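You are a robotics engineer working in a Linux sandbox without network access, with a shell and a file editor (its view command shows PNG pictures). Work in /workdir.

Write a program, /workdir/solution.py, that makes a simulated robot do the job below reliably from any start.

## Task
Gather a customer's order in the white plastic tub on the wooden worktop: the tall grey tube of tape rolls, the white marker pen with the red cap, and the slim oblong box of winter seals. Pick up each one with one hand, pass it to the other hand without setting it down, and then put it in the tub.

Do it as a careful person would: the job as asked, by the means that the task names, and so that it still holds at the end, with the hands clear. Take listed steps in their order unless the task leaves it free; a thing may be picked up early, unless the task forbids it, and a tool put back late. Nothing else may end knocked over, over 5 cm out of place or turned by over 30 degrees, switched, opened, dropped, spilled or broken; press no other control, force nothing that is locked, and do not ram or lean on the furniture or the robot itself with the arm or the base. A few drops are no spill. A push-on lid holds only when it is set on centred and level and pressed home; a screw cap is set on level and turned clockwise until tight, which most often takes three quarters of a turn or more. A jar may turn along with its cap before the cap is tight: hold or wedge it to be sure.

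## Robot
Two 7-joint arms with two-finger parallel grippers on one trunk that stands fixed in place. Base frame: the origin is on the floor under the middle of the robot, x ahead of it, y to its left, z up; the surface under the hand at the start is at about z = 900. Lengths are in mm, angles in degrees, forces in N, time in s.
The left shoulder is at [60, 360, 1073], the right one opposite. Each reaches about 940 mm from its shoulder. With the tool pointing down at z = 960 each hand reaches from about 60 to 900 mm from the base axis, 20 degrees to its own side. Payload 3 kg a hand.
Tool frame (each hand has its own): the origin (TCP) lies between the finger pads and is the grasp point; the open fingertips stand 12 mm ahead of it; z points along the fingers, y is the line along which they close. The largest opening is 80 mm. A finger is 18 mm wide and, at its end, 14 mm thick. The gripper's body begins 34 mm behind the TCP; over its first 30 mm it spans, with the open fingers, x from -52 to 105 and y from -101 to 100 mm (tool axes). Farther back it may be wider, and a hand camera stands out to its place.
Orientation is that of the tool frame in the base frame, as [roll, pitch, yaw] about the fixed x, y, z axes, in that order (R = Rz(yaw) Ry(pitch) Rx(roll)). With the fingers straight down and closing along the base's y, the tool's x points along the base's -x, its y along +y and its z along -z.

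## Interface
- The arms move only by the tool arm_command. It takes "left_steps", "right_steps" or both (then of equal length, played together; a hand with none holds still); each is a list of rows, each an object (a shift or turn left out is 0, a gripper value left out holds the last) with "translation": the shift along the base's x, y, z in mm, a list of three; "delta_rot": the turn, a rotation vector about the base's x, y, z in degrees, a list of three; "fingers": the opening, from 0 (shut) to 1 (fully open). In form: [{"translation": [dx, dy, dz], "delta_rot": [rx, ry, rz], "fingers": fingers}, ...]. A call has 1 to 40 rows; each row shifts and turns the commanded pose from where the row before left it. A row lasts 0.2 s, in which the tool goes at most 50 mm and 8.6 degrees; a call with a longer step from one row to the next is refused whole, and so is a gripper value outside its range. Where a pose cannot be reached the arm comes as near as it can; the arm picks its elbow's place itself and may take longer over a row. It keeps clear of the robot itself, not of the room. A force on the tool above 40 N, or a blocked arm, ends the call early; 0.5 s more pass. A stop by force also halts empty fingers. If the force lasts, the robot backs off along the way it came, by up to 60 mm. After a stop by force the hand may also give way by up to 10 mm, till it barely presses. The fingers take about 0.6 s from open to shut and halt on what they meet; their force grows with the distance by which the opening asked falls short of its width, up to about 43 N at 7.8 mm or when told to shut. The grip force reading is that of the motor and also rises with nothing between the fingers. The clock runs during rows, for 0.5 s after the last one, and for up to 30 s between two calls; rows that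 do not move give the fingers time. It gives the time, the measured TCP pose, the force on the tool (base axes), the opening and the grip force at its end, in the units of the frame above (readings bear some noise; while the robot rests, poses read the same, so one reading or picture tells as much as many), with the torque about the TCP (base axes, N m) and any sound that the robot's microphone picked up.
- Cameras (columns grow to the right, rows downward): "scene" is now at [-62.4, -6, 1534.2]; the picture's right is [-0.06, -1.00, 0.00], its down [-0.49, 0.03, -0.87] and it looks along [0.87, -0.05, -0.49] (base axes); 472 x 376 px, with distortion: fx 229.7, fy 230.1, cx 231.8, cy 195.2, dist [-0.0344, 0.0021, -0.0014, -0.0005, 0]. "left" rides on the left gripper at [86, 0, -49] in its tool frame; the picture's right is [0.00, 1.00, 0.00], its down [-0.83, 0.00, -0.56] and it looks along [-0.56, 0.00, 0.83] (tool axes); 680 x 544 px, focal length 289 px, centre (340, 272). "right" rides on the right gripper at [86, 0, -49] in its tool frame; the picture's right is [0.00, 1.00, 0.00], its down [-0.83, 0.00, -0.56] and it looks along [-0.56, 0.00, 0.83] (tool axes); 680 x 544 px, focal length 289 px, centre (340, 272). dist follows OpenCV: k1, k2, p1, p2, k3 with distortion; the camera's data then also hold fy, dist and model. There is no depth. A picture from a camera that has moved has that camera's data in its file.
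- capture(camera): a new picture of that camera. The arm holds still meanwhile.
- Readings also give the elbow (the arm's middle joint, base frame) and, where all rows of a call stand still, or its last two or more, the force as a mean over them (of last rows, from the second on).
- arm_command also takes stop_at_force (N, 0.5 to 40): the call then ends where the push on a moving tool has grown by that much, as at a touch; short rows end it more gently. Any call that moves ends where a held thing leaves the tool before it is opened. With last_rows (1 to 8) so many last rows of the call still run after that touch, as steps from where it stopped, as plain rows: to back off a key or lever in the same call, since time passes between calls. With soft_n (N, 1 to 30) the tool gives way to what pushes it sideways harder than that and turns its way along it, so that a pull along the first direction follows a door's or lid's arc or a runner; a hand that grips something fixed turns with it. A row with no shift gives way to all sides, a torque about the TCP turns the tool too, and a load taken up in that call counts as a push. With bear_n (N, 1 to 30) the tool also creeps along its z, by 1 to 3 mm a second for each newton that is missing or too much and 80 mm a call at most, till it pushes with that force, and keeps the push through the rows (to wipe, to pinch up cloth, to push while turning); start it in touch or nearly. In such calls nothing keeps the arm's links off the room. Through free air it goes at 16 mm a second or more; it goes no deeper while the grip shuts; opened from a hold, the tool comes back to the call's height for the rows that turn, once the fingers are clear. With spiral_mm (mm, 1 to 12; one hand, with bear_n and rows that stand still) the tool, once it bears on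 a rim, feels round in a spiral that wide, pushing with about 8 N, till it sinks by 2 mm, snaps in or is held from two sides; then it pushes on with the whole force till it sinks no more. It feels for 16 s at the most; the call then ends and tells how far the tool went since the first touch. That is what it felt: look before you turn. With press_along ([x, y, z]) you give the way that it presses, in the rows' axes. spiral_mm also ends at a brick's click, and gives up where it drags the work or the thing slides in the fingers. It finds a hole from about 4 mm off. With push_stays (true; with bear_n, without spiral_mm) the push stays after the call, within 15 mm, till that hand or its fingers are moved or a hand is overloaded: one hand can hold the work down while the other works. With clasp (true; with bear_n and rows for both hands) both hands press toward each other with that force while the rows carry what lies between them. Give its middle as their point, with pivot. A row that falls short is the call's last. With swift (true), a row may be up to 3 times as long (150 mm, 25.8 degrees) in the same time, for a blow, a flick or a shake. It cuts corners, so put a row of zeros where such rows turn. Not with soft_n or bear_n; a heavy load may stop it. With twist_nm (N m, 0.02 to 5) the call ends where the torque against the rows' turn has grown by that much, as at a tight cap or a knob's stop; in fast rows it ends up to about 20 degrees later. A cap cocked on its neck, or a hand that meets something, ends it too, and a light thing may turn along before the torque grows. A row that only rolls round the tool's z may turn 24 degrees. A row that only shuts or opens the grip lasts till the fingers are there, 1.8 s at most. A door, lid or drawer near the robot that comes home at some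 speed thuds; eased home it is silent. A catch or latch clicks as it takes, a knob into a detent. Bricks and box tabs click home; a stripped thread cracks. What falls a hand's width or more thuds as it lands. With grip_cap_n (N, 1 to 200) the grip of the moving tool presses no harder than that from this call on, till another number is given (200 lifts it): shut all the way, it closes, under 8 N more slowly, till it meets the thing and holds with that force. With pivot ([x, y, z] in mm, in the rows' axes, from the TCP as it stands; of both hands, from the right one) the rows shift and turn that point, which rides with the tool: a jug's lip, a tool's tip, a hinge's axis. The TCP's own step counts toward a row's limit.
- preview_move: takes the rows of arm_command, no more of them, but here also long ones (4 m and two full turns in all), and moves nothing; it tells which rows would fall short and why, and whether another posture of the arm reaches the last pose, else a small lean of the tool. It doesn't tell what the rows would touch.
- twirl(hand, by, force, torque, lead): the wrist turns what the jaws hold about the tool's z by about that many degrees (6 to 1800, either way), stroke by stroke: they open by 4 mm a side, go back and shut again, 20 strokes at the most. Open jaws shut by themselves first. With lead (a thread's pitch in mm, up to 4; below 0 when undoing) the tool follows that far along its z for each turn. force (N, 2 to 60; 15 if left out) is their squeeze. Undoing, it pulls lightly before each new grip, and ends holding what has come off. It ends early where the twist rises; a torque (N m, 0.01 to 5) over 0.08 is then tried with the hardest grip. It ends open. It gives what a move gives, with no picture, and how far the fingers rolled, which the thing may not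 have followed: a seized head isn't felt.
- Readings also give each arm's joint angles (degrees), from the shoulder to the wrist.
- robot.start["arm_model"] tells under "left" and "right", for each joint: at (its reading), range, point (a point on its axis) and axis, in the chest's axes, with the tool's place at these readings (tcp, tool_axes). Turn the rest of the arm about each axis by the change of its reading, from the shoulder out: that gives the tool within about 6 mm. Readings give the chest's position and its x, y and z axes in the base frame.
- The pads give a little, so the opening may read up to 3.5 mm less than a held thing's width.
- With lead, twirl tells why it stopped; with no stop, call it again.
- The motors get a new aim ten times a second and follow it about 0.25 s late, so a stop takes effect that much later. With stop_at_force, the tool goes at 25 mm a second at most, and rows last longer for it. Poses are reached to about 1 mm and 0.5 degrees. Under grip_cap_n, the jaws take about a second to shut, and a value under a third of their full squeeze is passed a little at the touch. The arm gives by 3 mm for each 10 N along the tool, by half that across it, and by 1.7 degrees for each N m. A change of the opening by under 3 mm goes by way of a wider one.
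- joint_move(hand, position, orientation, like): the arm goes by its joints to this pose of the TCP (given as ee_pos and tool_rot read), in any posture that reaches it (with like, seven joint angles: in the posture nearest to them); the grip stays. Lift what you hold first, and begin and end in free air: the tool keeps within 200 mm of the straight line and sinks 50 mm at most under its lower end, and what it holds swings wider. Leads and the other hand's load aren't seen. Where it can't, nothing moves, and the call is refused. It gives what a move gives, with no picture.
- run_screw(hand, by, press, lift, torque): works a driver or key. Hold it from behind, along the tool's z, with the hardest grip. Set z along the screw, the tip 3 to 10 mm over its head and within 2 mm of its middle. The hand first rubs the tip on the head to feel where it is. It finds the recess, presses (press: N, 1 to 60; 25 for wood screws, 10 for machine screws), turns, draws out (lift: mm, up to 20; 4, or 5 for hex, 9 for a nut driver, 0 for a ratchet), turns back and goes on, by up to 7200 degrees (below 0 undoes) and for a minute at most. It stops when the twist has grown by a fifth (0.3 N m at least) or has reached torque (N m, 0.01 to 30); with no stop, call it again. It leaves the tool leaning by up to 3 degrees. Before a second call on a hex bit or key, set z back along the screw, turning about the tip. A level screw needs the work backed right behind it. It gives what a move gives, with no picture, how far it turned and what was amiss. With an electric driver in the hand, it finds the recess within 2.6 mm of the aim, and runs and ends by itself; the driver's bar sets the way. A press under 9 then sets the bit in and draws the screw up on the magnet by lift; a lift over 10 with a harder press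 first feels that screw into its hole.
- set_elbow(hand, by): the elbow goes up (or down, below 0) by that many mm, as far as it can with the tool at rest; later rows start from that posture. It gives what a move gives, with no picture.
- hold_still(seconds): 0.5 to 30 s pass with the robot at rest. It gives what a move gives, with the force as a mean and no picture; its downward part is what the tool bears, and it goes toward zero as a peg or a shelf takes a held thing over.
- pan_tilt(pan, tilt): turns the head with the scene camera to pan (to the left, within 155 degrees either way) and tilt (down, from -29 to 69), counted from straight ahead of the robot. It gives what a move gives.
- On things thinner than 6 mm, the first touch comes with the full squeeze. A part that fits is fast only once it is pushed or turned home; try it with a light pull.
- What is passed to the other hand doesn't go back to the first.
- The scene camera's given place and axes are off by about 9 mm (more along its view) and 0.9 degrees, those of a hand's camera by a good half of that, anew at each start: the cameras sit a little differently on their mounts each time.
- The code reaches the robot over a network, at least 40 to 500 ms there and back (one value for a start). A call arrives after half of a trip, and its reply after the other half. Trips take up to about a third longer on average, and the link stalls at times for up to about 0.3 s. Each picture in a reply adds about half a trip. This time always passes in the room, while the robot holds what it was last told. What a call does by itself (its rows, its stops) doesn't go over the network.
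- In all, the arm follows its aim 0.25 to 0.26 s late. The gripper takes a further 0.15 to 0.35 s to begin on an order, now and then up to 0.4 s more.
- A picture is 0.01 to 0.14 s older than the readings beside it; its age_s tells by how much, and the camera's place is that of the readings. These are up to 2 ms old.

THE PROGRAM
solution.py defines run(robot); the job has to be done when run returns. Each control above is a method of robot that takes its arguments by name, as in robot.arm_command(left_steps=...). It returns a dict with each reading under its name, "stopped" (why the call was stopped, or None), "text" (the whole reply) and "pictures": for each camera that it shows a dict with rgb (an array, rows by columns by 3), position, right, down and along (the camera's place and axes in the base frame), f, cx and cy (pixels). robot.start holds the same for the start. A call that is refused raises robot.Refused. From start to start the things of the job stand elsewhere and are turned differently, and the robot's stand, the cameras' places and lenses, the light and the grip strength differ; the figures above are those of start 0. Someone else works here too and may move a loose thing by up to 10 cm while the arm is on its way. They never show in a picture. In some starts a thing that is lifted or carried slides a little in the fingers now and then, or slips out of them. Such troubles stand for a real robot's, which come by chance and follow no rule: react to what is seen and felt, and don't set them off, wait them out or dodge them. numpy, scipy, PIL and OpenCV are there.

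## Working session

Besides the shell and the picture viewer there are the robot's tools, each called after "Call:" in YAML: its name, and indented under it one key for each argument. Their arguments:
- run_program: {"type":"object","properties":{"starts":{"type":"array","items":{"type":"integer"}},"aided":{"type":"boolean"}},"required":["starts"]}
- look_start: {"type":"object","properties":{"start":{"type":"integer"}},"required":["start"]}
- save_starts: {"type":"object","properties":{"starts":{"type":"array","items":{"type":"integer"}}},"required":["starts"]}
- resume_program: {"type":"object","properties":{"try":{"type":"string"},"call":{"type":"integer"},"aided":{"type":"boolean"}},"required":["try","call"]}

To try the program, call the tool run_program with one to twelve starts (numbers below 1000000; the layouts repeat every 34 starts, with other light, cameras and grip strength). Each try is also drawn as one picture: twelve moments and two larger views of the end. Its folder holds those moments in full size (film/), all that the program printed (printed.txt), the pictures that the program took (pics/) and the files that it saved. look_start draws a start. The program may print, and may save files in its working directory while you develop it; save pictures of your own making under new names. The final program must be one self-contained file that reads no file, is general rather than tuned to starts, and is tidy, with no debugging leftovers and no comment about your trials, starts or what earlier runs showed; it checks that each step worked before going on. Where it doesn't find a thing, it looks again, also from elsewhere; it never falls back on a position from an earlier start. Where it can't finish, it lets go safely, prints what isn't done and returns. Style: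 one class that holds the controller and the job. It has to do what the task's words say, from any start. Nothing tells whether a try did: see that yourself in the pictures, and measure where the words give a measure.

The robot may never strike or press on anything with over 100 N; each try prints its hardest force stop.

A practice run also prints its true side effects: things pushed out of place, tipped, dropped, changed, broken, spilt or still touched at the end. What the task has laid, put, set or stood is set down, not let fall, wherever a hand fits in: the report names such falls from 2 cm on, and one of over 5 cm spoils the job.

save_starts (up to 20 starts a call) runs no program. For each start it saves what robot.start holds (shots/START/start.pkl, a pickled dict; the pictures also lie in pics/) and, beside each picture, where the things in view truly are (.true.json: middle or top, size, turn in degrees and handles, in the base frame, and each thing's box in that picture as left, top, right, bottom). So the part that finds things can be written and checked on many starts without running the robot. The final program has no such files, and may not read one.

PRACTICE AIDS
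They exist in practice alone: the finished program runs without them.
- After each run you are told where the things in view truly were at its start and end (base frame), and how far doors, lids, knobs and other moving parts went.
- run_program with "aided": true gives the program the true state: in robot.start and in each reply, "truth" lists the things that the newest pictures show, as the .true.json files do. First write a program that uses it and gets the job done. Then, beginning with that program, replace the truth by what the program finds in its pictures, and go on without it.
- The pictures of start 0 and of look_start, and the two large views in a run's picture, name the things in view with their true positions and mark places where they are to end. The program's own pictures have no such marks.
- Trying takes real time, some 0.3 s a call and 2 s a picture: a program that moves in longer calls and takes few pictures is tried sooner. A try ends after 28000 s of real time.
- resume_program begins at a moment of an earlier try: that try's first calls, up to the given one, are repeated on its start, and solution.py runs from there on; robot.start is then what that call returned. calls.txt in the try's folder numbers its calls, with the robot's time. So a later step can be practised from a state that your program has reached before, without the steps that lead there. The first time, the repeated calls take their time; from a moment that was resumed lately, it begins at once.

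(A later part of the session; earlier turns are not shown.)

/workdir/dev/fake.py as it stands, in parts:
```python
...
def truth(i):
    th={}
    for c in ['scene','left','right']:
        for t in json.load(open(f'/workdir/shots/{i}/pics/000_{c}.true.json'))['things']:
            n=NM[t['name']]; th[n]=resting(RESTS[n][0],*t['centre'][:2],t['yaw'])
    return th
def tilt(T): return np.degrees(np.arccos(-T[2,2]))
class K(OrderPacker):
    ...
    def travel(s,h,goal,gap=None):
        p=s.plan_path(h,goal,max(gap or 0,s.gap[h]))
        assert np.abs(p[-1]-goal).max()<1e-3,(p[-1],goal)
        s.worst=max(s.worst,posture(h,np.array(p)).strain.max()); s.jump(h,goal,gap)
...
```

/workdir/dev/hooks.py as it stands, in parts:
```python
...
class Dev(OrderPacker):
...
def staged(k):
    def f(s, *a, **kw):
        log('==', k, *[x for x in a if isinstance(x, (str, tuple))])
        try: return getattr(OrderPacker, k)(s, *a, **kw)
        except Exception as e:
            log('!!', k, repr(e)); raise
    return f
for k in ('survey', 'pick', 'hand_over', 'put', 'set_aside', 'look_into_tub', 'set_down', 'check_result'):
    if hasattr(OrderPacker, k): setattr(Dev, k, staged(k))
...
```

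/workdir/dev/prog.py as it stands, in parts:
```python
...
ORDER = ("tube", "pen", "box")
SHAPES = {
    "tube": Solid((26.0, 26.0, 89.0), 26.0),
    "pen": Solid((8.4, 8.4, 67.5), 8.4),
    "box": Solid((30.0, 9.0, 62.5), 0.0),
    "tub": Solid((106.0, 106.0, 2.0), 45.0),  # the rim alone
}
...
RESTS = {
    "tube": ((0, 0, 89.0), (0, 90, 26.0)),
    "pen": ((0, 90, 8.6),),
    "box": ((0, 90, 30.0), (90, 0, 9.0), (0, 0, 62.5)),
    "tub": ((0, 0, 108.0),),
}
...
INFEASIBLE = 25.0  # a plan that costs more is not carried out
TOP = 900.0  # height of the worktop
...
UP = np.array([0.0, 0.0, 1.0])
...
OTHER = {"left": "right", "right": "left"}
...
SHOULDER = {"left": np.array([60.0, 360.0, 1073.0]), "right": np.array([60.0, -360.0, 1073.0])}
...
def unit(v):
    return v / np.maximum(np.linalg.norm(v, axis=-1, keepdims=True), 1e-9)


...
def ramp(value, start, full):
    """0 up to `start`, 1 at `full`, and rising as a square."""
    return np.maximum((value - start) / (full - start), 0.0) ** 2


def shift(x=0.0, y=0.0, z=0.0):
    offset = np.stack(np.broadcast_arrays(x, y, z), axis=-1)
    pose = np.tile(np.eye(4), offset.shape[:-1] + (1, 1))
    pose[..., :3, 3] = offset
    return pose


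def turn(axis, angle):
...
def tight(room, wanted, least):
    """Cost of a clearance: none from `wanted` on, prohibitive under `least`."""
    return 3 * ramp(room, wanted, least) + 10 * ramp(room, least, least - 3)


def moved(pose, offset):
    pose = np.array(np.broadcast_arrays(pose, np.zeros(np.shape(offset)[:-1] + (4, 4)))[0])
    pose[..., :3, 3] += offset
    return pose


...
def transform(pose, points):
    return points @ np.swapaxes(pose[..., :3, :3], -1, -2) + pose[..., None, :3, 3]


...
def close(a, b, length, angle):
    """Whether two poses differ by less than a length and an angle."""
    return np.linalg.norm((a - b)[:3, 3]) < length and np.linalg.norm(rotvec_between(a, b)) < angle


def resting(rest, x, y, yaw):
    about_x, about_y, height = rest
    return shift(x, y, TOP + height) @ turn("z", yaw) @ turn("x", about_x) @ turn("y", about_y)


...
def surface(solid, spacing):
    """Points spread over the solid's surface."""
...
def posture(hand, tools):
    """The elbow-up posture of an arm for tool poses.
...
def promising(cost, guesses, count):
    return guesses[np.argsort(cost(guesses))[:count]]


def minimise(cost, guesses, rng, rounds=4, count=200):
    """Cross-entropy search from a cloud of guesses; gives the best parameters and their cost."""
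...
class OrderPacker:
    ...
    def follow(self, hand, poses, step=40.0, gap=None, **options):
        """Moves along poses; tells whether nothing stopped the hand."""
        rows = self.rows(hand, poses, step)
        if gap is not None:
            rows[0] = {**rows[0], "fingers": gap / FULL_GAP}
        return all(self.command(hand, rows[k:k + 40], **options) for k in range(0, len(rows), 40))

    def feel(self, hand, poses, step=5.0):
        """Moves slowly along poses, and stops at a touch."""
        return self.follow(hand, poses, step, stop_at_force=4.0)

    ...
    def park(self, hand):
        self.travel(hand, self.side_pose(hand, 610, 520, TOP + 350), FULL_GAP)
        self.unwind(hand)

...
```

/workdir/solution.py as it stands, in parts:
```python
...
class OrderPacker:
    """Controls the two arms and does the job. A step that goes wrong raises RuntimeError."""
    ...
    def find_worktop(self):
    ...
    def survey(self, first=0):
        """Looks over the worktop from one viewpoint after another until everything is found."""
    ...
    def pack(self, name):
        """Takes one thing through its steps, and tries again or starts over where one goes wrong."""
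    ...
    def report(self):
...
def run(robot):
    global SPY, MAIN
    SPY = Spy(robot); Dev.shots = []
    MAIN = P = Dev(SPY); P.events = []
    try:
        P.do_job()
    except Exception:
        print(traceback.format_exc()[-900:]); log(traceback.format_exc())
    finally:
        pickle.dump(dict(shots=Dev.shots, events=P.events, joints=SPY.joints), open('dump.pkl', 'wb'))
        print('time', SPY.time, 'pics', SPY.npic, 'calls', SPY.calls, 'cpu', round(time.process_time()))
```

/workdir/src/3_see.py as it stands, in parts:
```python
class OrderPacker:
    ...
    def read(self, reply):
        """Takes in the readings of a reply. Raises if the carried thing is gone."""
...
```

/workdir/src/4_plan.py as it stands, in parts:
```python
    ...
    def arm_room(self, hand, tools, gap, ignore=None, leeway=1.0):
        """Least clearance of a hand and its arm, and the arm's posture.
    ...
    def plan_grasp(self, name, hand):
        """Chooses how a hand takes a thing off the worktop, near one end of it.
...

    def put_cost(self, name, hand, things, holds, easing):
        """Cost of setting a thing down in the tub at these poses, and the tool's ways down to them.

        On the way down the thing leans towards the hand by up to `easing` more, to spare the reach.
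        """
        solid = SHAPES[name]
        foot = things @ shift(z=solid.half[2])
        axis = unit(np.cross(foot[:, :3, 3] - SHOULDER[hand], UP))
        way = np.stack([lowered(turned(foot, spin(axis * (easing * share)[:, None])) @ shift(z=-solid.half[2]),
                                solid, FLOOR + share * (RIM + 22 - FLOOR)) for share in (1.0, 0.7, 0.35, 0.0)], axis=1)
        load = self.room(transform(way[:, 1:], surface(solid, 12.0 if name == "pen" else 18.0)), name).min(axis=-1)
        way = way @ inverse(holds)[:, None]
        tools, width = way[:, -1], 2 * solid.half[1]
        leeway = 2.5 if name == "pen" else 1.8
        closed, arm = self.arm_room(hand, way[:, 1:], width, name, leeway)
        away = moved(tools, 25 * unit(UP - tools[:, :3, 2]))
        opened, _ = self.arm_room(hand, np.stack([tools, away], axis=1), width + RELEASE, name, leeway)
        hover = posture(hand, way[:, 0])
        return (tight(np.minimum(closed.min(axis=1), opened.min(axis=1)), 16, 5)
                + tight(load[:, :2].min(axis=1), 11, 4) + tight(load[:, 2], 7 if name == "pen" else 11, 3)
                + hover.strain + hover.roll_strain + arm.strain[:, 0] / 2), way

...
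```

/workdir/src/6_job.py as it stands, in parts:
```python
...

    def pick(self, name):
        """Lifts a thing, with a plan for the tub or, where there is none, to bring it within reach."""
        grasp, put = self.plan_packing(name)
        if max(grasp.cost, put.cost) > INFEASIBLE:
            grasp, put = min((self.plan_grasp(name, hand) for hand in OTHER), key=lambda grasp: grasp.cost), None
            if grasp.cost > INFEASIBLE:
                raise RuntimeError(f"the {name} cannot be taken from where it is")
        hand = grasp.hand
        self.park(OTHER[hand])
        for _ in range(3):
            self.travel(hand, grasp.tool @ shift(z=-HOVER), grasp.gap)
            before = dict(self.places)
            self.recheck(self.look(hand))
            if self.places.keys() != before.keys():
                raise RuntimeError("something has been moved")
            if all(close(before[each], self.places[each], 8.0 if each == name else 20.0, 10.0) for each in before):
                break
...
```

```bash
cd /workdir; cp -r src src_ctx6; python3 - <<'EOF'
p='src/4_plan.py'; s=open(p).read()
new='''    def plan_drag(self, name, hand):
        """Chooses how shut fingers press on a lying thing and draw it out into the open.

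        A round thing is drawn along its axis, so that it does not roll.
        """
        thing, solid = self.places[name], SHAPES[name]
        points = transform(thing, surface(solid, 20.0))
        height = points[:, 2].max() - thing[2, 3]
        heading, pitch, along, x, y = self.rng.uniform(
            (-180, -55, -40, -200, -200), (180, 55, 40, 200, 200), (4000, 5)).T
        pulls = np.outer(x, thing[:3, 2]) if solid.corner else np.c_[x, y, 0 * x]
        spots = thing[:3, 3] + np.outer(along, thing[:3, 2]) + height * UP
        tools = shift(*spots.T) @ turn("z", heading) @ turn("y", 180 + pitch) @ shift(9 * np.sign(pitch), 0, -12)
        way = pulls[:, None] * np.linspace(0, 1, 4)[:, None]
        room, arm = self.arm_room(hand, moved(tools[:, None], way), 0.0, ignore=name)
        load = self.room(points + way[:, :, None], name).min(axis=-1)
        ends = thing[:3, 3] + pulls
        (near, right), (_, left) = self.worktop
        inside = np.min([ends[:, 0] - near, ends[:, 1] - right, left - ends[:, 1]], axis=0)
        cost = ((arm.strain + arm.roll_strain).max(axis=1) + ramp(np.abs(pitch), 0, 55) + ramp(np.abs(along), 0, 30)
                + tight(room.min(axis=1), 18, 6) + tight(load.min(axis=1) - min(load[0, 0], 20), 0, -5)
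                + 3 * ramp(load[:, -1], 130, 0) + tight(inside, 140, 80)
                + 3 * ramp(np.linalg.norm(ends - SHOULDER[hand], axis=1), 740, 860))
        best = cost.argmin()
        return SimpleNamespace(hand=hand, tool=tools[best], pull=pulls[best], cost=cost[best])

    def put_cost('''
s=s.replace("    def put_cost(",new,1); open(p,'w').write(s)
p='src/6_job.py'; s=open(p).read()
new='''    def drag(self, name):
        """Draws a lying thing that no hand can grasp to where one can."""
        plan = min((self.plan_drag(name, hand) for hand in OTHER), key=lambda plan: plan.cost)
        if plan.cost > INFEASIBLE or self.places[name][2, 3] > TOP + 28:
            raise RuntimeError(f"the {name} cannot be taken from where it is")
        hand = plan.hand
        self.park(OTHER[hand])
        self.travel(hand, moved(plan.tool, 30 * UP), 0.0)
        self.feel(hand, [moved(plan.tool, -6 * UP)], 3.0)
        if close(self.tool[hand], plan.tool, 5.0, 3.0):
            self.follow(hand, [moved(self.tool[hand], plan.pull)], 8.0, bear_n=5.0, press_along=[0, 0, -1])
        self.follow(hand, [moved(self.tool[hand], 60 * UP)], 20.0)

    def pick(self, name):'''
s=s.replace("    def pick(self, name):",new,1)
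s=s.replace('''            if grasp.cost > INFEASIBLE:
                raise RuntimeError(f"the {name} cannot be taken from where it is")
        hand = grasp.hand''','''            if grasp.cost > INFEASIBLE:
                self.drag(name)
                raise RuntimeError(f"the {name} had to be drawn out first")
        hand = grasp.hand''',1)
open(p,'w').write(s)
EOF
cat dev/build.py; python3 dev/build.py
cat > dev/t_drag.py <<'EOF'
from fake import *
import replay
rng=np.random.default_rng(int(sys.argv[2]))
mode=sys.argv[1]
for i in range(34):
    P=K(types.SimpleNamespace(start=pickle.load(open(f'/workdir/shots/{i}/start.pkl','rb'))))
    f=550 if i in(4,8,13,31,33) else 500
    P.worktop=(np.array([f,-650]),np.array([f+595,850])); T=truth(i)
    P.places=dict(T)
    if mode=='far':
        n='box'; P.places={k:T[k] for k in('tub','box')}
        b=T['box']; side=unit(b[:3,1])*np.sign(b[0,1]); yaw=np.degrees(np.arctan2(b[1,2],b[0,2]))
        c=b[:3,3]+side*55
        P.places[n]=resting(RESTS['box'][1],c[0],c[1],yaw+90+rng.normal()*10)
    else:
        n=ORDER[i%3]; P.places={k:T[k] for k in ('tub',)+ORDER[i%3:]}; del P.places[n]
        while 1:
            c=T['tub'][:2,3]+rng.uniform(-220,220,2)
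            pose=resting(RESTS[n][0 if n=='pen' else 1],*c,rng.uniform(0,180))
            r=P.room(transform(pose,surface(SHAPES[n],10))).min()
            if 0<r<50 and c[0]>f+30 and c[0]<T['tub'][0,3]+50: break
        P.places[n]=pose
    line=f'{i} {n} {P.places[n][:2,3].astype(int)} tub {T["tub"][:2,3].astype(int)}'
    for k in range(3):
        g=[P.plan_grasp(n,h).cost for h in OTHER]; line+=f' grasp {min(g):.0f}'
        if min(g)<INFEASIBLE: break
        t0=time.time(); d=min((P.plan_drag(n,h) for h in OTHER),key=lambda d:d.cost)
        line+=f' DRAG {d.hand} {d.cost:.1f} t{tilt(d.tool):.0f} {d.pull.astype(int)} {time.time()-t0:.0f}s'
        if d.cost>INFEASIBLE: line+=' FAIL'; break
        P.places[n]=moved(P.places[n],d.pull)
    print(line,flush=True)
EOF
cd dev; export OPENBLAS_NUM_THREADS=1; (python3 t_drag.py far 0 > /tmp/far.txt 2>&1 & python3 t_drag.py tub 0 > /tmp/tub.txt 2>&1; wait); cat /tmp/far.txt /tmp/tub.txt
```

```text
import glob,sys
src=''.join(open(f).read() for f in sorted(glob.glob('/workdir/src/*.py')))
open('/workdir/dev/prog.py','w').write(src)
if len(sys.argv)>1:
    if sys.argv[1]=='dev': src+=open('/workdir/dev/hooks.py').read()
    open('/workdir/solution.py','w').write(src)
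0 box [ 884 -286] tub [659 187] grasp 3
1 box [ 867 -276] tub [812 179] grasp 0
2 box [ 964 -230] tub [773 175] grasp 102 DRAG right 5.1 t53 [-145  -19    0] 3s grasp 0
3 box [ 912 -145] tub [787 317] grasp 4
4 box [895 -85] tub [797 258] grasp 2
5 box [ 805 -196] tub [740 109] grasp 0
6 box [ 913 -194] tub [899 215] grasp 7
7 box [ 919 -139] tub [741 371] grasp 55 DRAG right 2.2 t43 [-144   32    0] 3s grasp 0
8 box [ 746 -138] tub [888 131] grasp 0
9 box [ 968 -384] tub [859 271] grasp 4
10 box [ 763 -430] tub [721 180] grasp 0
11 box [ 963 -305] tub [837 302] grasp 74 DRAG right 3.3 t54 [-152  -29    0] 3s grasp 0
12 box [ 809 -241] tub [832 128] grasp 0
13 box [ 949 -185] tub [639 176] grasp 73 DRAG right 2.8 t43 [-144   32    0] 3s grasp 1
14 box [ 859 -408] tub [752  98] grasp 0
15 box [ 901 -446] tub [818  48] grasp 0
16 box [ 689 -199] tub [607 290] grasp 0
17 box [1011 -200] tub [614 329] grasp 440 DRAG right 198.7 t54 [-110   82    0] 4s FAIL
18 box [758  91] tub [796 272] grasp 5
19 box [ 984 -282] tub [852 258] grasp 21
20 box [651 -13] tub [691 267] grasp 0
21 box [ 700 -200] tub [774 124] grasp 0
22 box [ 756 -187] tub [922 229] grasp 0
23 box [ 837 -274] tub [936 -58] grasp 3
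24 box [ 815 -377] tub [818   1] grasp 0
25 box [ 715 -227] tub [798 331] grasp 0
26 box [925 -50] tub [749 271] grasp 27 DRAG right 4.6 t45 [-91 -52   0] 4s grasp 0
27 box [1009 -295] tub [793  35] grasp 269 DRAG right 69.6 t54 [-165 -183    0] 5s FAIL
28 box [ 974 -213] tub [883 223] grasp 121 DRAG right 11.7 t51 [-70 -74   0] 4s grasp 20
29 box [ 977 -315] tub [909 172] grasp 75 DRAG right 4.3 t43 [-144   32    0] 4s grasp 0
30 box [ 825 -272] tub [838  11] grasp 0
31 box [ 854 -241] tub [652 268] grasp 0
32 box [ 787 -197] tub [865  22] grasp 0
33 box [ 755 -128] tub [790 221] grasp 0
0 tube [652 358] tub [659 187] grasp 15
1 pen [739  25] tub [812 179] grasp 0
2 box [771 187] tub [773 175] grasp 91 DRAG left 125.8 t2 [-65 -69   0] 3s FAIL
3 tube [584 419] tub [787 317] grasp 0
4 pen [838 411] tub [797 258] grasp 9
5 box [698 289] tub [740 109] grasp 0
6 tube [683 155] tub [899 215] grasp 0
7 pen [656 269] tub [741 371] grasp 23
8 box [842 311] tub [888 131] grasp 9
9 tube [869  90] tub [859 271] grasp 18
10 pen [583 255] tub [721 180] grasp 2
11 box [648 301] tub [837 302] grasp 0
12 tube [644 -61] tub [832 128] grasp 0
13 pen [621 179] tub [639 176] grasp 70 DRAG right 142.9 t23 [ 9 -7  0] 4s FAIL
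14 box [572 132] tub [752  98] grasp 0
15 tube [783 214] tub [818  48] grasp 17
16 pen [638 111] tub [607 290] grasp 0
17 box [548 184] tub [614 329] grasp 31 DRAG left 1.1 t51 [  92 -132    0] 3s grasp 0
18 tube [632 371] tub [796 272] grasp 7
19 pen [715 417] tub [852 258] grasp 0
20 box [716  52] tub [691 267] grasp 0
21 tube [666 -64] tub [774 124] grasp 2
22 pen [957  93] tub [922 229] grasp 143 DRAG left 162.2 t46 [-96   7   0] 4s FAIL
23 box [763 -79] tub [936 -58] grasp 0
24 tube [ 772 -130] tub [818   1] grasp 70 DRAG right 2.8 t29 [-109   21    0] 8s grasp 0
25 pen [652 364] tub [798 331] grasp 18
26 box [762 421] tub [749 271] grasp 78 DRAG left 1.4 t49 [-62 101   0] 4s grasp 0
27 tube [ 839 -100] tub [793  35] grasp 82 DRAG right 3.6 t54 [-113  -43    0] 8s grasp 0
28 pen [696 245] tub [883 223] grasp 0
29 box [756  39] tub [909 172] grasp 0
30 tube [734 170] tub [838  11] grasp 2
31 pen [639 442] tub [652 268] grasp 0
32 box [784 193] tub [865  22] grasp 0
33 tube [622 188] tub [790 221] grasp 23
```

```bash
cd /workdir; python3 - <<'EOF'
p='src/4_plan.py'; s=open(p).read()
a=s.index("    def plan_drag("); b=s.index("    def put_cost(")
new='''    def plan_drag(self, name, hand):
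        """Chooses how shut fingers press on a lying thing and draw it out into the open.

        A round thing is drawn along its axis, so that it does not roll.
        """
        thing, solid = self.places[name], SHAPES[name]
        points = transform(thing, surface(solid, 20.0))
        (near, right), (_, left) = self.worktop

        def drags(p):
            heading, pitch, across, along, x, y = p.T
            spots = (thing @ shift(across * (solid.half[0] - solid.corner), 0, along * solid.half[2]))[:, :3, 3]
            tools = shift(*spots.T[:2], points[:, 2].max()) @ turn("z", heading) @ turn("y", 180 + pitch)
            pulls = np.outer(x, thing[:3, 2]) if solid.corner else np.c_[x, y, 0 * x]
            return tools @ shift(9 * np.sign(pitch), 0, -12), pulls

        def ease(p):
            tools, pulls = drags(p)
            arm, ends = posture(hand, tools), thing[:3, 3] + pulls
            inside = np.min([ends[:, 0] - near, ends[:, 1] - right, left - ends[:, 1]], axis=0)
            off_middle = np.abs(p[:, 2:4]).max(axis=1)
            return (arm.strain + arm.roll_strain + ramp(np.abs(p[:, 1]), 0, 55) + ramp(off_middle, 0, 0.6)
                    + 10 * ramp(off_middle, 0.8, 0.86) + tight(inside, 140, 80) + ramp(np.abs(pulls).max(axis=1), 0, 200)
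                    + 3 * ramp(np.linalg.norm(ends - SHOULDER[hand], axis=1), 740, 860))

        def cost(p):
            tools, pulls = drags(p)
            way = pulls[:, None] * np.linspace(0, 1, 4)[:, None]
            room, arm = self.arm_room(hand, moved(tools[:, None], way), 0.0, ignore=name)
            load = self.room(points + way[:, :, None], name).min(axis=-1)
            return (ease(p) + (arm.strain + arm.roll_strain)[:, -1] + tight(room.min(axis=1), 18, 6)
                    + tight(load.min(axis=1) - min(load[0, 0], 20), 0, -5) + 3 * ramp(load[:, -1], 130, 0))

        guesses = self.rng.uniform(-1, 1, (9000, 6)) * (180, 58, 0.8, 0.8, 220, 220)
        best, least = minimise(cost, promising(ease, guesses, 900), self.rng, rounds=6, count=120)
        tools, pulls = drags(best[None])
        return SimpleNamespace(hand=hand, tool=tools[0], pull=pulls[0], cost=least)

'''
open(p,'w').write(s[:a]+new+s[b:])
EOF
python3 dev/build.py; cd dev; sed -i "s/if 0<r<50 and/if 0<r<50 and beyond_wall(T['tub'],pose[None,:3,3])[0]>0 and/" t_drag.py; export OPENBLAS_NUM_THREADS=1; (python3 t_drag.py far 0 > /tmp/far.txt 2>&1 & python3 t_drag.py tub 1 > /tmp/tub.txt 2>&1; wait); grep -hE "DRAG|Err" /tmp/far.txt /tmp/tub.txt
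```

```text
2 box [ 964 -230] tub [773 175] grasp 102 DRAG right 3.3 t49 [-167   46    0] 1s grasp 0
7 box [ 919 -139] tub [741 371] grasp 55 DRAG right 2.3 t47 [-151   -2    0] 1s grasp 0
11 box [ 963 -305] tub [837 302] grasp 74 DRAG right 2.8 t47 [-173   80    0] 1s grasp 0
13 box [ 949 -185] tub [639 176] grasp 73 DRAG right 3.0 t48 [-148  -37    0] 1s grasp 0
17 box [1011 -200] tub [614 329] grasp 440 DRAG right 44.4 t51 [-120   20    0] 2s FAIL
26 box [925 -50] tub [749 271] grasp 27 DRAG right 3.3 t48 [-159  -48    0] 1s grasp 0
27 box [1009 -295] tub [793  35] grasp 269 DRAG right 12.0 t52 [-93  15   0] 1s grasp 27 DRAG right 1.5 t43 [-120   15    0] 2s grasp 0
28 box [ 974 -213] tub [883 223] grasp 121 DRAG right 5.7 t51 [-128  -40    0] 2s grasp 2
29 box [ 977 -315] tub [909 172] grasp 75 DRAG right 3.2 t48 [-181   87    0] 2s grasp 0
2 box [752  13] tub [773 175] grasp 26 DRAG right 0.3 t20 [-72 -79   0] 1s grasp 0
13 pen [670  25] tub [639 176] grasp 43 DRAG right 1.8 t24 [41 -6  0] 1s grasp 5
29 box [789 291] tub [909 172] grasp 70 DRAG left 0.6 t25 [-82  86   0] 2s grasp 0
```

```bash
cd /workdir; cat > dev/resume.py <<'EOF'
import sys,pickle,subprocess
run,shot=sys.argv[1],int(sys.argv[2])
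subprocess.run(['python3','/workdir/dev/build.py','dev'])
st=pickle.load(open(f'/workdir/runs/{run}/dump.pkl','rb'))['shots'][shot]['state']
for k in ('tool','gap','joints','elbow','force'): st.pop(k)
s=open('/workdir/solution.py').read()
s=s.replace("P.events = []\n","P.events = []; P.__dict__.update(pickle.loads(%r))\n"%pickle.dumps(st))
open('/workdir/solution.py','w').write(s)
EOF
python3 dev/resume.py 025_start1095 30
```

```text
(no output)
```

Call:
resume_program:
  try: "025_start1095"
  call: 148
  aided: true

```text
start 1095: the program ran to its end; ended at 607 s after 146 calls; force stops 0; side effects: none; picture: runs/026_start1095/film.png
truly, at the start (base frame, mm): tape tube middle [640.0, -226.0, 989.0], turned 33.0 degrees; white tub middle [741.0, 371.0, 955.0], turned 173.0 degrees; marker pen middle [578.0, -107.0, 909.0], turned -117.0 degrees; half-size winter seal box middle [866.0, -152.0, 930.0], turned -77.0 degrees
truly, at the end (base frame, mm): tape tube middle [787.0, 405.0, 993.0], turned 4.0 degrees; white tub middle [738.0, 365.0, 955.0], turned 176.0 degrees; marker pen middle [677.0, 445.0, 970.0], turned -69.0 degrees; half-size winter seal box middle [699.0, 331.0, 966.0], turned -143.0 degrees
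truly, parts that move: top drawer slides from 0 (shut) to 475 (open) mm: 0 at the start, 0 to 0 on the way, 0 at the end; second drawer slides from 0 (shut) to 475 (open) mm: 0 at the start, 0 to 0 on the way, 0 at the end
Setback with the box: the box slipped out.
Done: the tube was passed and is in the tub.
Done: the pen was passed and is in the tub.
Done: the box was passed and is in the tub.
time 606.4 pics 31 calls 146 cpu 99
```

```bash
cd /workdir; grep -vE "try (grasp|put)|  fit|  near" runs/026_start1095/log.txt | cut -c1-200 | head -120
```

```text
 315.6 c0   == survey
 322.0 c7   search tube [0, 1] L1.03 q0.42 s1.00 [ 874.9 -173.8  926. ] err [  85.9 -577.8  -67. ] 90 BIG
 322.0 c7   search pen [0, 1] L1.16 q0.49 s1.00 [ 674.  -134.1  908.6] err [3.  1.9 0.6] -0
 322.0 c7   search box [0, 1] L1.35 q0.54 s1.00 [ 871.4 -146.6  930. ] err [5.4 5.4 0. ] 0 BIG
 322.0 c7   search tube [0, 1] none
 322.0 c7   search pen [0, 1] L1.18 q0.51 s1.00 [ 674.4 -134.1  908.6] err [3.4 1.9 0.6] 1
 322.0 c7   search tube [0, 1] none
 322.0 c7   == pick box
 322.0 c7   packing box right 1.3 0.0 [-34.3 -10.3  -3.1   0.4  -7.    1.4  17.5   3.4]
 350.8 c13  plan_grasp box right 1.2 [ 874.2 -187.4  938.7] z [ 30.3  18.7 -93.4]
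 362.7 c21  gap right 0 -> 17.2 F [0.0, 0.0, -0.5] at [ 872.3 -186.   938.1]
 365.1 c24  hold True change [ 3.  -0.9  0.6] [-0.   0.5 -0.2]
 365.1 c24  == hand_over
 365.1 c24  plan_pass 2.7 [646.1 -12.1 989.3] [ -1.4  54.5 -83.8] [ 634.4   66.  1016.7] [ 13.  -88.1 -45.5]
 369.8 c26  STOP stopped in row 8 (right hand): the held thing left the tool; the commanded pose is now the measured one [[0.5, 0.1, 0.2]]
 371.0 c27  !! hand_over RuntimeError('the box slipped out')
 371.0 c27  == survey
 379.4 c34  search tube [5, 6] L1.01 q0.39 s1.00 [ 854.4 -177.8  926. ] err [  65.4 -581.8  -67. ] 90 BIG
 379.4 c34  search pen [5, 6] L1.15 q0.49 s1.00 [ 673.6 -133.6  908.6] err [2.6 2.4 0.6] 0
 379.4 c34  search box [5, 6] L1.38 q0.56 s1.00 [ 855.5 -149.2  930. ] err [5.5 4.8 0. ] -0 BIG
 379.4 c34  search tube [5, 6] none
 379.4 c34  search pen [5, 6] L1.15 q0.50 s1.00 [ 674.  -134.1  908.6] err [3.  1.9 0.6] 0
 379.4 c34  search tube [5, 6] none
 379.4 c34  == pick box
 379.4 c34  packing box right 0.7 0.0 [-41.7 -30.   -1.    0.1  -2.5   0.   17.    1.5]
 415.3 c44  gap right 0 -> 17.3 F [0.0, 0.0, -0.2] at [ 851.2 -189.8  940.7]
 417.6 c47  hold True change [-3.2  0.1 -0.5] [ 0.1  0.1 -0.1]
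 417.6 c47  == hand_over
 417.6 c47  plan_pass 5.5 [ 782.8 -156.9  989.3] [  9.6  54.7 -83.1] [ 773.1  -72.8 1005.7] [ 12.7 -94.5 -30. ]
 429.0 c54  hold True change [ 1.2 -0.3 -1. ] [-0.1 -2.3  0.2]
 436.0 c59  hold True change [ 1.3 -0.2 -0.7] [-0.   2.6  0.2]
 438.5 c60  gap left 0 -> 16.0 F [-1.8, 1.4, -0.2] at [ 772.9  -74.5 1009.5]
 439.8 c61  gap right 40 -> 39.9 F [-0.2, -0.3, 0.1] at [ 780.7 -155.9  990.1]
 441.2 c62  == put
 447.2 c64  plan_put box left 0.0 [-40.9 -30.8  -0.7   0.   -2.8  -0.1  16.9   0.6]
 462.7 c71  hold True change [-1.6  1.1  0.2] [-0.3  1.   0.2]
 462.7 c71  plan_put box left 0.0 [-40.4 -32.5  -0.9   0.1  -1.4  -0.2  17.    0.9]
 476.2 c75  STOP stopped in row 7 (left hand): the force on the tool changed by as much as was asked; the commanded pose now li [[0.1, 0.0, -0.2]]
 480.4 c78  gap left 40 -> 40.0 F [-0.7, 1.0, 0.6] at [ 693.8  334.1 1012.7]
 484.5 c83  in tub box [15, 16] q0.25 s0.69 [700.6 333.8 966.7] err [-0.4  1.8  0.7] 19 90 [904.0, 1029.0]
 484.5 c83  == check_result
 484.5 c83  == survey
 492.4 c90  search tube [17, 18] none
 492.4 c90  search pen [17, 18] L1.18 q0.52 s1.00 [ 674.  -134.2  908.6] err [3.  1.8 0.6] 1
 492.4 c90  search box [17, 18] none
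 492.4 c90  search tube [17, 18] none
 492.4 c90  search box [17, 18] none
 492.4 c90  == pick pen
 492.4 c90  packing pen right 0.1 1.1 [-55.   61.8  -6.3   7.6 -51.3  -7.2  10.5   2.7]
 523.7 c100 gap right 0 -> 16.8 F [-0.7, 0.0, 0.5] at [666.2 -96.3 914.9]
 526.1 c103 hold True change [-2.8  0.1  1.1] [-0.1  1.4 -0. ]
 526.1 c103 == hand_over
 526.1 c103 plan_pass 2.1 [705.4  18.1 976.3] [  3.1  79.6 -60.4] [ 675.7   86.7 1034.2] [ 27.  -75.6 -59.7]
 543.0 c110 hold True change [ 1.2 -0.4 -1.4] [-0.1 -1.7 -0.2]
 549.5 c115 hold True change [ 2.6  0.4 -0.5] [ 0.2  0.7 -0. ]
 553.1 c116 gap left 0 -> 16.1 F [3.0, 0.8, 1.7] at [ 675.2   88.8 1032. ]
 554.3 c117 gap right 41 -> 40.6 F [-1.2, 0.5, 1.0] at [707.   18.8 974.8]
 555.8 c118 == put
 560.9 c120 plan_put pen left 3.8 [-47.7  56.3  -1.6   9.1 -50.8  -6.1  10.8   4.8]
 573.3 c127 hold True change [-3.   0.3  3.8] [-0.3  0.4 -0.2]
 573.3 c127 plan_put pen left 0.9 [-51.6  62.2  -5.1   8.7 -48.3  -6.6  10.    5.1]
 587.1 c131 STOP stopped in row 10 (left hand): the force on the tool changed by as much as was asked; the commanded pose now l [[0.7, -0.6, 0.3]]
 591.2 c134 gap left 40 -> 39.6 F [1.2, -0.1, 0.5] at [ 674.8  445.2 1025.5]
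 595.4 c139 in tub pen [27, 28] q0.38 s0.79 [677.1 445.  970.8] err [0.1 0.  0.8] -4 75 [902.0, 1039.0]
 595.4 c139 == check_result
 595.4 c139 == survey
 606.4 c146 search tube [29, 30] none
 606.4 c146 search pen [29, 30] none
 606.4 c146 search box [29, 30] none
```

View /workdir/runs/026_start1095/film.png

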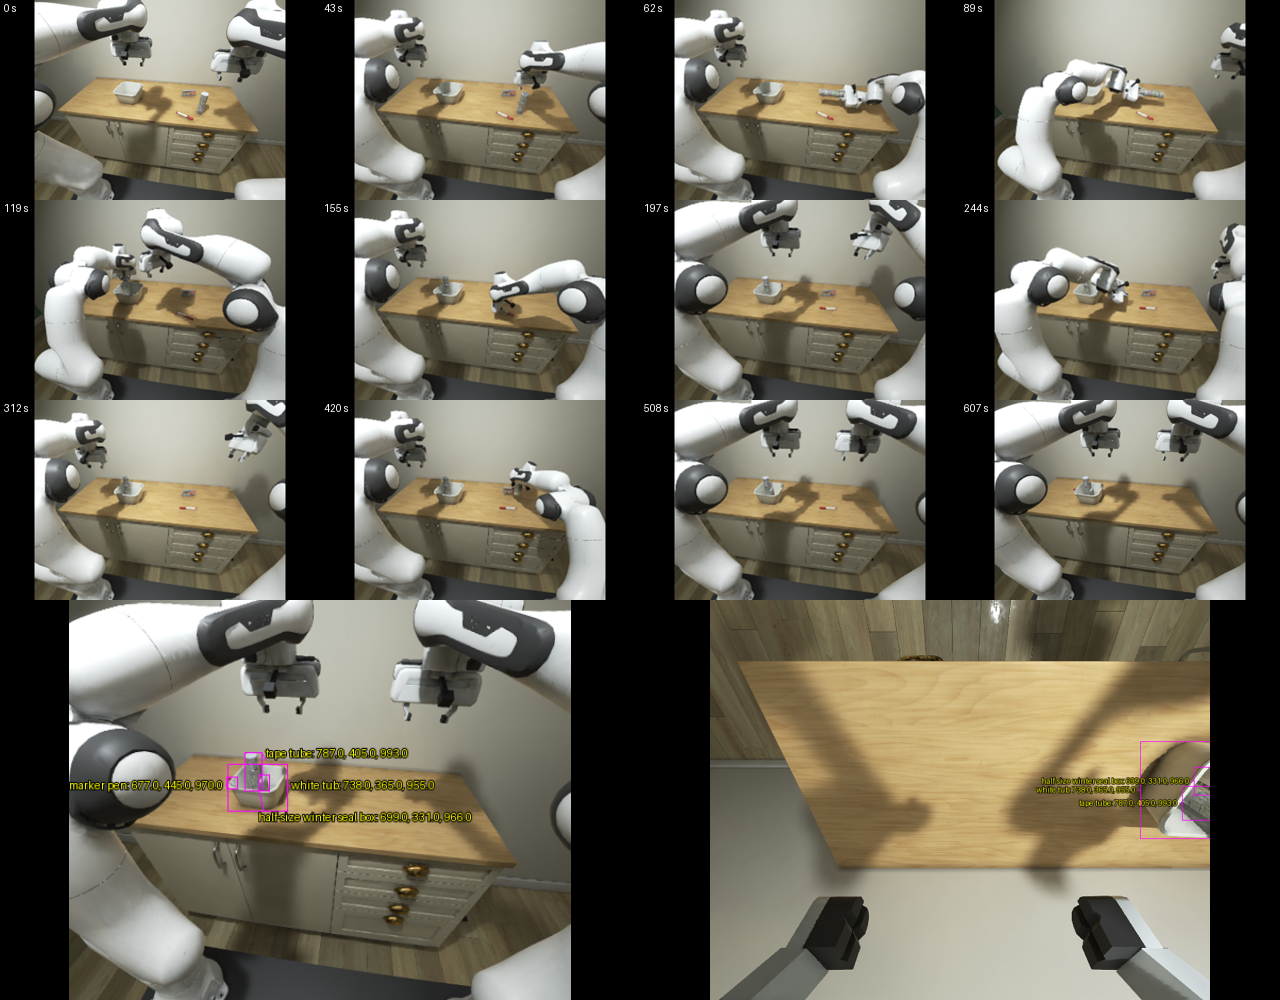

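```bash
cd /workdir; cat > dev/topple.py <<'EOF'

_do_job = OrderPacker.do_job
def _job(P):
    P.find_worktop(); P.survey()
    b = P.places['box']; side = unit(b[:3, 1]) * np.sign(b[0, 1])
    heading = np.degrees(np.arctan2(side[1], side[0]))
    tool = shift(*(b[:3, 3] - 35 * side + 20 * UP)) @ turn('z', heading) @ turn('y', 180 - 48) @ shift(z=-10)
    P.park('left'); P.travel('right', moved(tool, 60 * UP), 0.0); P.follow('right', [tool], 10.0)
    P.follow('right', [moved(tool, 52 * side)], 5.0); P.follow('right', [moved(tool, 60 * UP)], 20.0)
    P.survey()
    P.pack('box'); P.report()
Dev.do_job = _job
Dev.drag = staged('drag')
EOF
sed -i "s/'set_down', 'check_result')/'set_down', 'check_result', 'drag')/" dev/hooks.py
python3 dev/build.py dev; grep -v "^Dev.drag" dev/topple.py >> solution.py
```

```text
(no output)
```

Call:
run_program:
  starts: [2,13]
  aided: true

```text
start 2: the program ran to its end; ended at 31 s after 15 calls; force stops 0; side effects: tape tube is still touched; picture: runs/027_start2/film.png
truly, at the start (base frame, mm): tape tube middle [620.0, -217.0, 989.0], turned 9.0 degrees; white tub middle [773.0, 175.0, 955.0], turned 83.0 degrees; marker pen middle [608.0, -82.0, 909.0], turned 42.0 degrees; half-size winter seal box middle [910.0, -239.0, 930.0], turned 99.0 degrees
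truly, at the end (base frame, mm): tape tube middle [620.0, -218.0, 989.0], turned 10.0 degrees; white tub middle [773.0, 175.0, 955.0], turned 83.0 degrees; marker pen middle [608.0, -82.0, 909.0], turned 42.0 degrees; half-size winter seal box middle [910.0, -239.0, 930.0], turned 99.0 degrees; top drawer middle [725.0, -350.0, 779.0], slid to 0.0 (shut 0.0, open 475.0)
truly, parts that move: top drawer slides from 0 (shut) to 475 (open) mm: 0 at the start, 0 to 0 on the way, 0 at the end
Traceback (most recent call last):
  File "solution.py", line 1702, in run
    P.do_job()
    ~~~~~~~~^^
  File "solution.py", line 1715, in _job
    P.park('left'); P.travel('right', moved(tool, 60 * UP), 0.0); P.follow('right', [tool], 10.0)
                    ~~~~~~~~^^^^^^^^^^^^^^^^^^^^^^^^^^^^^^^^^^^^
  File "solution.py", line 1243, in travel
    raise RuntimeError(f"the {hand} hand cannot get where it should")
RuntimeError: the right hand cannot get where it should

time 30.8 pics 2 calls 15 cpu 16

start 13: the program ran to its end; ended at 220 s after 98 calls; force stops 0; side effects: none; picture: runs/027_start13/film.png
truly, at the start (base frame, mm): tape tube middle [834.0, -21.0, 989.0], turned 61.0 degrees; white tub middle [639.0, 176.0, 955.0], turned 11.0 degrees; marker pen middle [585.0, -136.0, 909.0], turned 57.0 degrees; half-size winter seal box middle [900.0, -210.0, 930.0], turned -63.0 degrees
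truly, at the end (base frame, mm): tape tube middle [834.0, -21.0, 989.0], turned 61.0 degrees; white tub middle [639.0, 176.0, 955.0], turned 11.0 degrees; marker pen middle [585.0, -136.0, 909.0], turned 57.0 degrees; half-size winter seal box middle [647.0, 140.0, 966.0], turned -53.0 degrees
truly, parts that move: top drawer slides from 0 (shut) to 475 (open) mm: 0 at the start, 0 to 0 on the way, 0 at the end; second drawer slides from 0 (shut) to 475 (open) mm: 0 at the start, 0 to 0 on the way, 0 at the end; third drawer slides from 0 (shut) to 475 (open) mm: 0 at the start, 0 to 0 on the way, 0 at the end
Setback with the box: the box had to be drawn out first.
Not done: the tube is not in the tub.
Not done: the pen is not in the tub.
Done: the box was passed and is in the tub.
time 219.2 pics 16 calls 98 cpu 86
```

```bash
cd /workdir; grep -vE "try (grasp|put)|  fit|  near" runs/027_start13/log.txt | cut -c1-200 | head -70; cut -c1-250 runs/027_start2/log.txt | head -30
```

```text
   0.0 c0   == survey
   5.0 c7   search tub [2, 3] L1.79 q0.95 s0.82 [ 641.7  176.3 1008. ] err [2.7 0.3 0. ] -0
   5.0 c7   search tube [2, 3] L1.55 q0.66 s0.90 [837.6 -20.7 989. ] err [3.6 0.3 0. ] 0
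   5.0 c7   search pen [2, 3] L1.82 q0.98 s0.90 [ 587.  -136.2  908.6] err [ 2.  -0.2 -0.4] 0
   5.0 c7   search box [2, 3] L1.68 q0.80 s1.00 [ 905.5 -211.2  930. ] err [ 5.5 -1.2  0. ] -0
   5.0 c7   search tube [2, 3] L1.55 q0.66 s0.90 [837.5 -20.7 989. ] err [3.5 0.3 0. ] 0
   5.0 c7   search box [2, 3] L1.68 q0.80 s1.00 [ 905.6 -211.5  930. ] err [ 5.6 -1.5  0. ] -1
   5.0 c7   search tube [2, 3] L1.55 q0.66 s0.90 [837.5 -20.7 989. ] err [3.5 0.3 0. ] 0
  34.8 c16  == survey
  43.7 c25  search tube [4, 5] L1.53 q0.67 s0.89 [837.3 -20.4 989. ] err [3.3 0.6 0. ] 0
  43.7 c25  search pen [4, 5] L1.77 q0.96 s0.90 [ 587.  -135.9  908.6] err [ 2.   0.1 -0.4] 0
  43.7 c25  search box [4, 5] L1.70 q0.80 s1.00 [ 943.2 -192.9  909. ] err [ 8.2 -0.9  0. ] 1 BIG
  43.7 c25  search tube [4, 5] L1.53 q0.67 s0.89 [837.4 -20.4 989. ] err [3.4 0.6 0. ] 0
  43.7 c25  search box [4, 5] L1.70 q0.80 s1.00 [ 943.1 -192.8  909. ] err [ 8.1 -0.8  0. ] 1 BIG
  43.7 c25  search tube [4, 5] L1.55 q0.68 s0.87 [837.  -20.5 989. ] err [3.  0.5 0. ] 0
  43.7 c25  == pick box
  43.7 c25  packing box right 61.1 0.0 [-27.5  11.1   1.4  -0.6  -6.    0.8  17.9   0.4]
  43.7 c25  plan_grasp box left 870.0 [ 895.  -100.7  948.1] z [ 70.2   3.2 -71.1]
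  43.7 c25  plan_grasp box right 62.4 [ 928.8 -165.4  923.9] z [ 53.4 -23.3 -81.3]
  43.7 c25  == drag box
  89.6 c34  STOP stopped in row 14 (right hand): the force on the tool changed by as much as was asked; the commanded pose now  [[-0.7, -0.2, 1.0]]
  95.4 c36  !! pick RuntimeError('the box had to be drawn out first')
  95.4 c36  == survey
 108.5 c43  search tube [6, 7] L1.57 q0.68 s0.90 [837.5 -20.5 989. ] err [3.5 0.5 0. ] 0
 108.5 c43  search pen [6, 7] L1.79 q0.98 s0.90 [ 586.9 -135.7  908.6] err [ 1.9  0.3 -0.4] -0
 108.5 c43  search box [6, 7] L1.77 q0.82 s1.00 [ 831.  -235.3  909. ] err [ 6.  -1.3  0. ] -0
 108.5 c43  search tube [6, 7] L1.57 q0.68 s0.90 [837.6 -20.6 989. ] err [3.6 0.4 0. ] 0
 108.5 c43  search box [6, 7] L1.77 q0.82 s1.00 [ 831.  -235.2  909. ] err [ 6.  -1.2  0. ] -0
 108.5 c43  search tube [6, 7] L1.57 q0.68 s0.90 [837.6 -20.6 989. ] err [3.6 0.4 0. ] 0
 108.5 c43  == pick box
 108.5 c43  packing box right 0.3 0.0 [  9.1 -36.7   1.   -0.5  -7.4   0.1  18.   -0.2]
 146.5 c57  gap right 0 -> 58.9 F [-0.3, 1.4, -0.1] at [ 806.9 -203.5  914.8]
 148.8 c60  hold True change [-0.5 -0.2  0.4] [-0.1 -0.6 -0. ]
 148.8 c60  == hand_over
 148.8 c60  plan_pass 6.9 [ 689.6 -210.4  999. ] [ -4.1  72.4 -68.9] [ 695.3 -140.6 1041.3] [ -6.9 -80.8 -58.6]
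 157.7 c63  set_elbow right 10.881566031556531 [-24.4, 26.1, 31.3, 103.9, 39.3, 59.5, -104.6]
 164.7 c68  hold True change [ 3.  -0.4 -0.6] [-0.1 -0.1  0.2]
 170.2 c73  hold True change [ 0.3 -0.3 -0.3] [0.1 0.3 0. ]
 172.8 c74  gap left 0 -> 17.6 F [-0.9, 0.9, 0.6] at [ 694.3 -140.5 1041.6]
 173.9 c75  gap right 83 -> 80.0 F [0.4, -0.3, 0.0] at [ 689.7 -209.3 1000.5]
 175.4 c76  == put
 180.7 c78  plan_put box left 0.5 [  8.8 -36.9   0.5  -0.3  -3.5   0.1  18.    0.1]
 198.7 c86  hold True change [ 1.9 -0.1 -1.1] [-0.  -0.5  0. ]
 198.7 c86  plan_put box left 0.4 [  8.5 -36.5   0.7  -0.1  -1.    0.1  17.8   0.5]
 211.2 c90  STOP stopped in row 6 (left hand): the force on the tool changed by as much as was asked; the commanded pose now li [[0.1, -0.4, 0.8]]
 215.3 c93  gap left 42 -> 41.5 F [-1.0, 0.4, -0.3] at [ 648.8  138.9 1010.2]
 219.2 c98  in tub box [16, 17] q0.36 s0.79 [648.2 139.4 967.4] err [ 1.2 -0.6  1.4] 23 90 [904.0, 1029.0]
   0.0 c0   == survey
   4.7 c7   search tub [2, 3] L1.64 q0.73 s1.00 [ 768.7  176.8 1008. ] err [-4.3  1.8  0. ] 1
   4.7 c7   search tube [2, 3] L1.39 q0.52 s0.86 [ 620.2 -215.9  989. ] err [0.2 1.1 0. ] 0
   4.7 c7   search pen [2, 3] L1.29 q0.54 s1.00 [605.4 -79.8 908.6] err [-2.6  2.2 -0.4] -2
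   4.7 c7   search box [2, 3] L1.62 q0.71 s1.00 [ 907.3 -235.3  930. ] err [-2.7  3.7  0. ] 0
   4.7 c7   search tube [2, 3] L1.39 q0.52 s0.86 [ 620.2 -215.9  989. ] err [0.2 1.1 0. ] 0
   4.7 c7   search pen [2, 3] L1.30 q0.54 s1.00 [605.3 -79.4 908.6] err [-2.7  2.6 -0.4] -2
   4.7 c7   search pen [2, 3] L1.30 q0.54 s1.00 [605.3 -79.3 908.6] err [-2.7  2.7 -0.4] -2
  24.5 c11  STOP stopped in row 16 (right hand): the arm was blocked (forearm on something outside); the commanded pose is now  [[-0.4, -0.3, 0.8]]
  27.5 c13  STOP stopped in row 9 (right hand): the arm was blocked (forearm on something outside); the commanded pose is now t [[0.5, -0.4, -0.2]]
  30.8 c15  STOP stopped in row 11 (right hand): the arm was blocked (forearm on something outside); the commanded pose is now  [[0.3, -0.6, 0.2]]
  30.8 c15  Traceback (most recent call last):
  File "solution.py", line 1702, in run
    P.do_job()
    ~~~~~~~~^^
  File "solution.py", line 1715, in _job
    P.park('left'); P.travel('right', moved(tool, 60 * UP), 0.0); P.follow('right', [tool], 10.0)
                    ~~~~~~~~^^^^^^^^^^^^^^^^^^^^^^^^^^^^^^^^^^^^
  File "solution.py", line 1243, in travel
    raise RuntimeError(f"the {hand} hand cannot get where it should")
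RuntimeError: the right hand cannot get where it should
```

View /workdir/runs/027_start13/film.png

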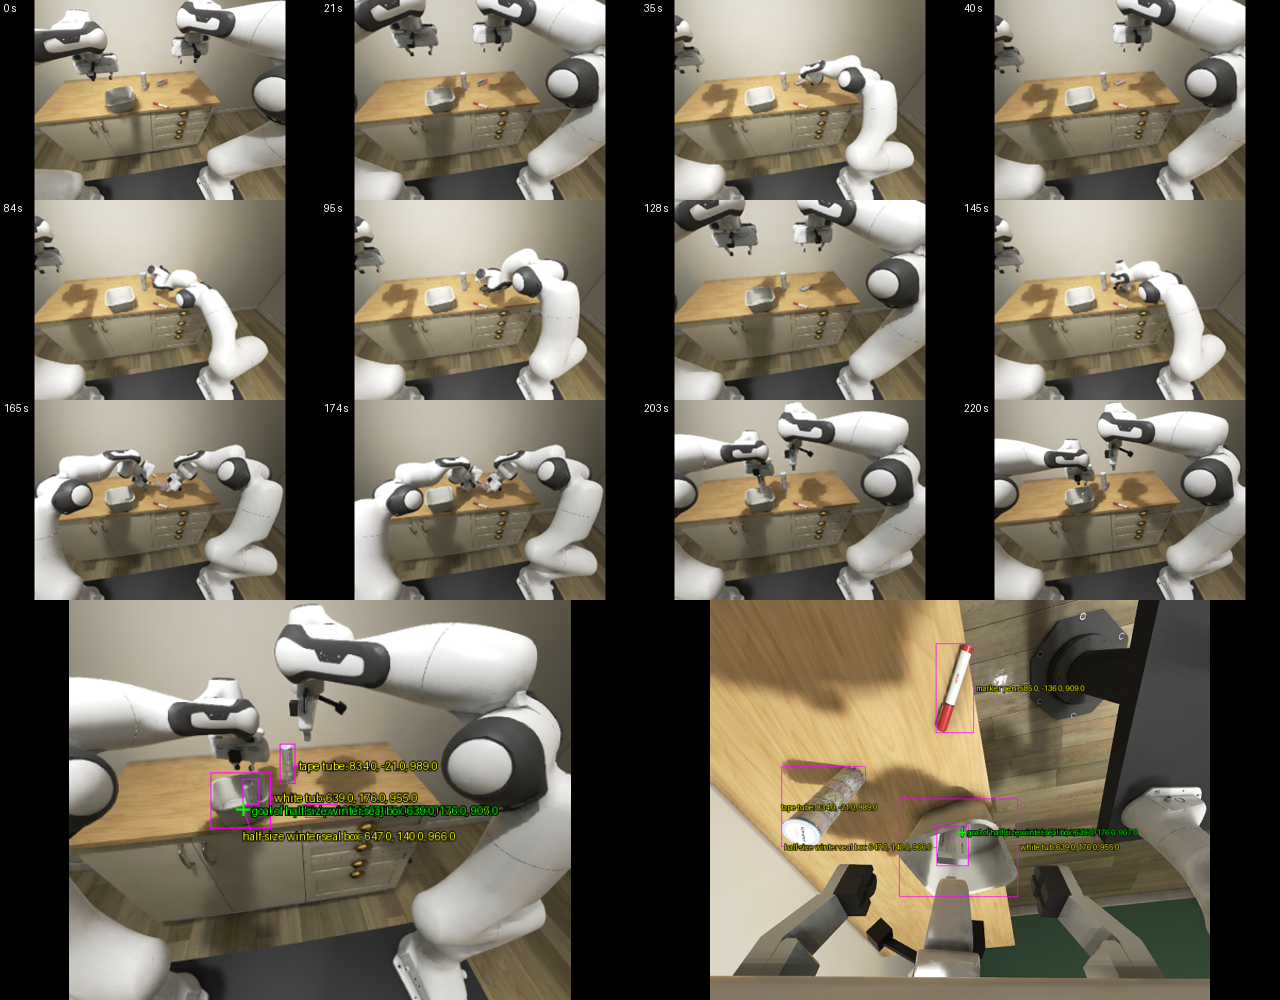

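```bash
cd /workdir; grep -H "STOP" runs/01[4-7]*/log.txt runs/02[3-6]*/log.txt | grep -v "changed by as much\|left the tool" | cut -c1-220; echo; grep -H "PREVIEW" runs/01[4-7]*/log.txt runs/02[3-6]*/log.txt | cut -c1-260 | head -20; echo; grep -H '!!' runs/01[6-7]*/log.txt runs/02[3-6]*/log.txt | grep -v "cannot be taken" | cut -c1-200
```

```text
runs/016_start46/log.txt: 168.7 c71  !! pick RuntimeError('the pen has slid to the fingertips')
runs/017_start52/log.txt:  64.0 c19  !! hand_over RuntimeError('the tube slipped out')
runs/017_start54/log.txt: 259.9 c106 !! pick RuntimeError('the way to the box is not free')
runs/017_start56/log.txt: 302.2 c123 !! put RuntimeError('the box slipped out')
runs/017_start56/log.txt: 408.5 c170 !! put RuntimeError('the box slipped out')
runs/017_start60/log.txt: 326.5 c136 !! put RuntimeError('the box slipped out')
runs/017_start60/log.txt: 381.2 c162 !! hand_over RuntimeError('the box slipped out')
runs/017_start60/log.txt: 442.3 c190 !! hand_over RuntimeError('the box has shifted in the jaws')
runs/017_start60/log.txt: 442.3 c190 !! hand_over RuntimeError('the hands have no room to pass the box')
runs/017_start60/log.txt: 442.3 c190 !! hand_over RuntimeError('the hands have no room to pass the box')
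runs/017_start61/log.txt: 191.3 c81  !! hand_over RuntimeError('the left hand has missed the pen')
runs/017_start61/log.txt: 219.5 c101 !! hand_over RuntimeError('the left hand has missed the pen')
runs/017_start67/log.txt:  55.1 c19  !! hand_over RuntimeError('the tube slipped out')
runs/023_start61/log.txt:   4.9 c5   !! survey KeyError('left_ee_pos')
runs/025_start1095/log.txt: 164.2 c76  !! hand_over RuntimeError('the pen slipped out')
runs/025_start1095/log.txt: 308.1 c143 !! pick RuntimeError('the box slipped out')
runs/026_start1095/log.txt: 371.0 c27  !! hand_over RuntimeError('the box slipped out')
```

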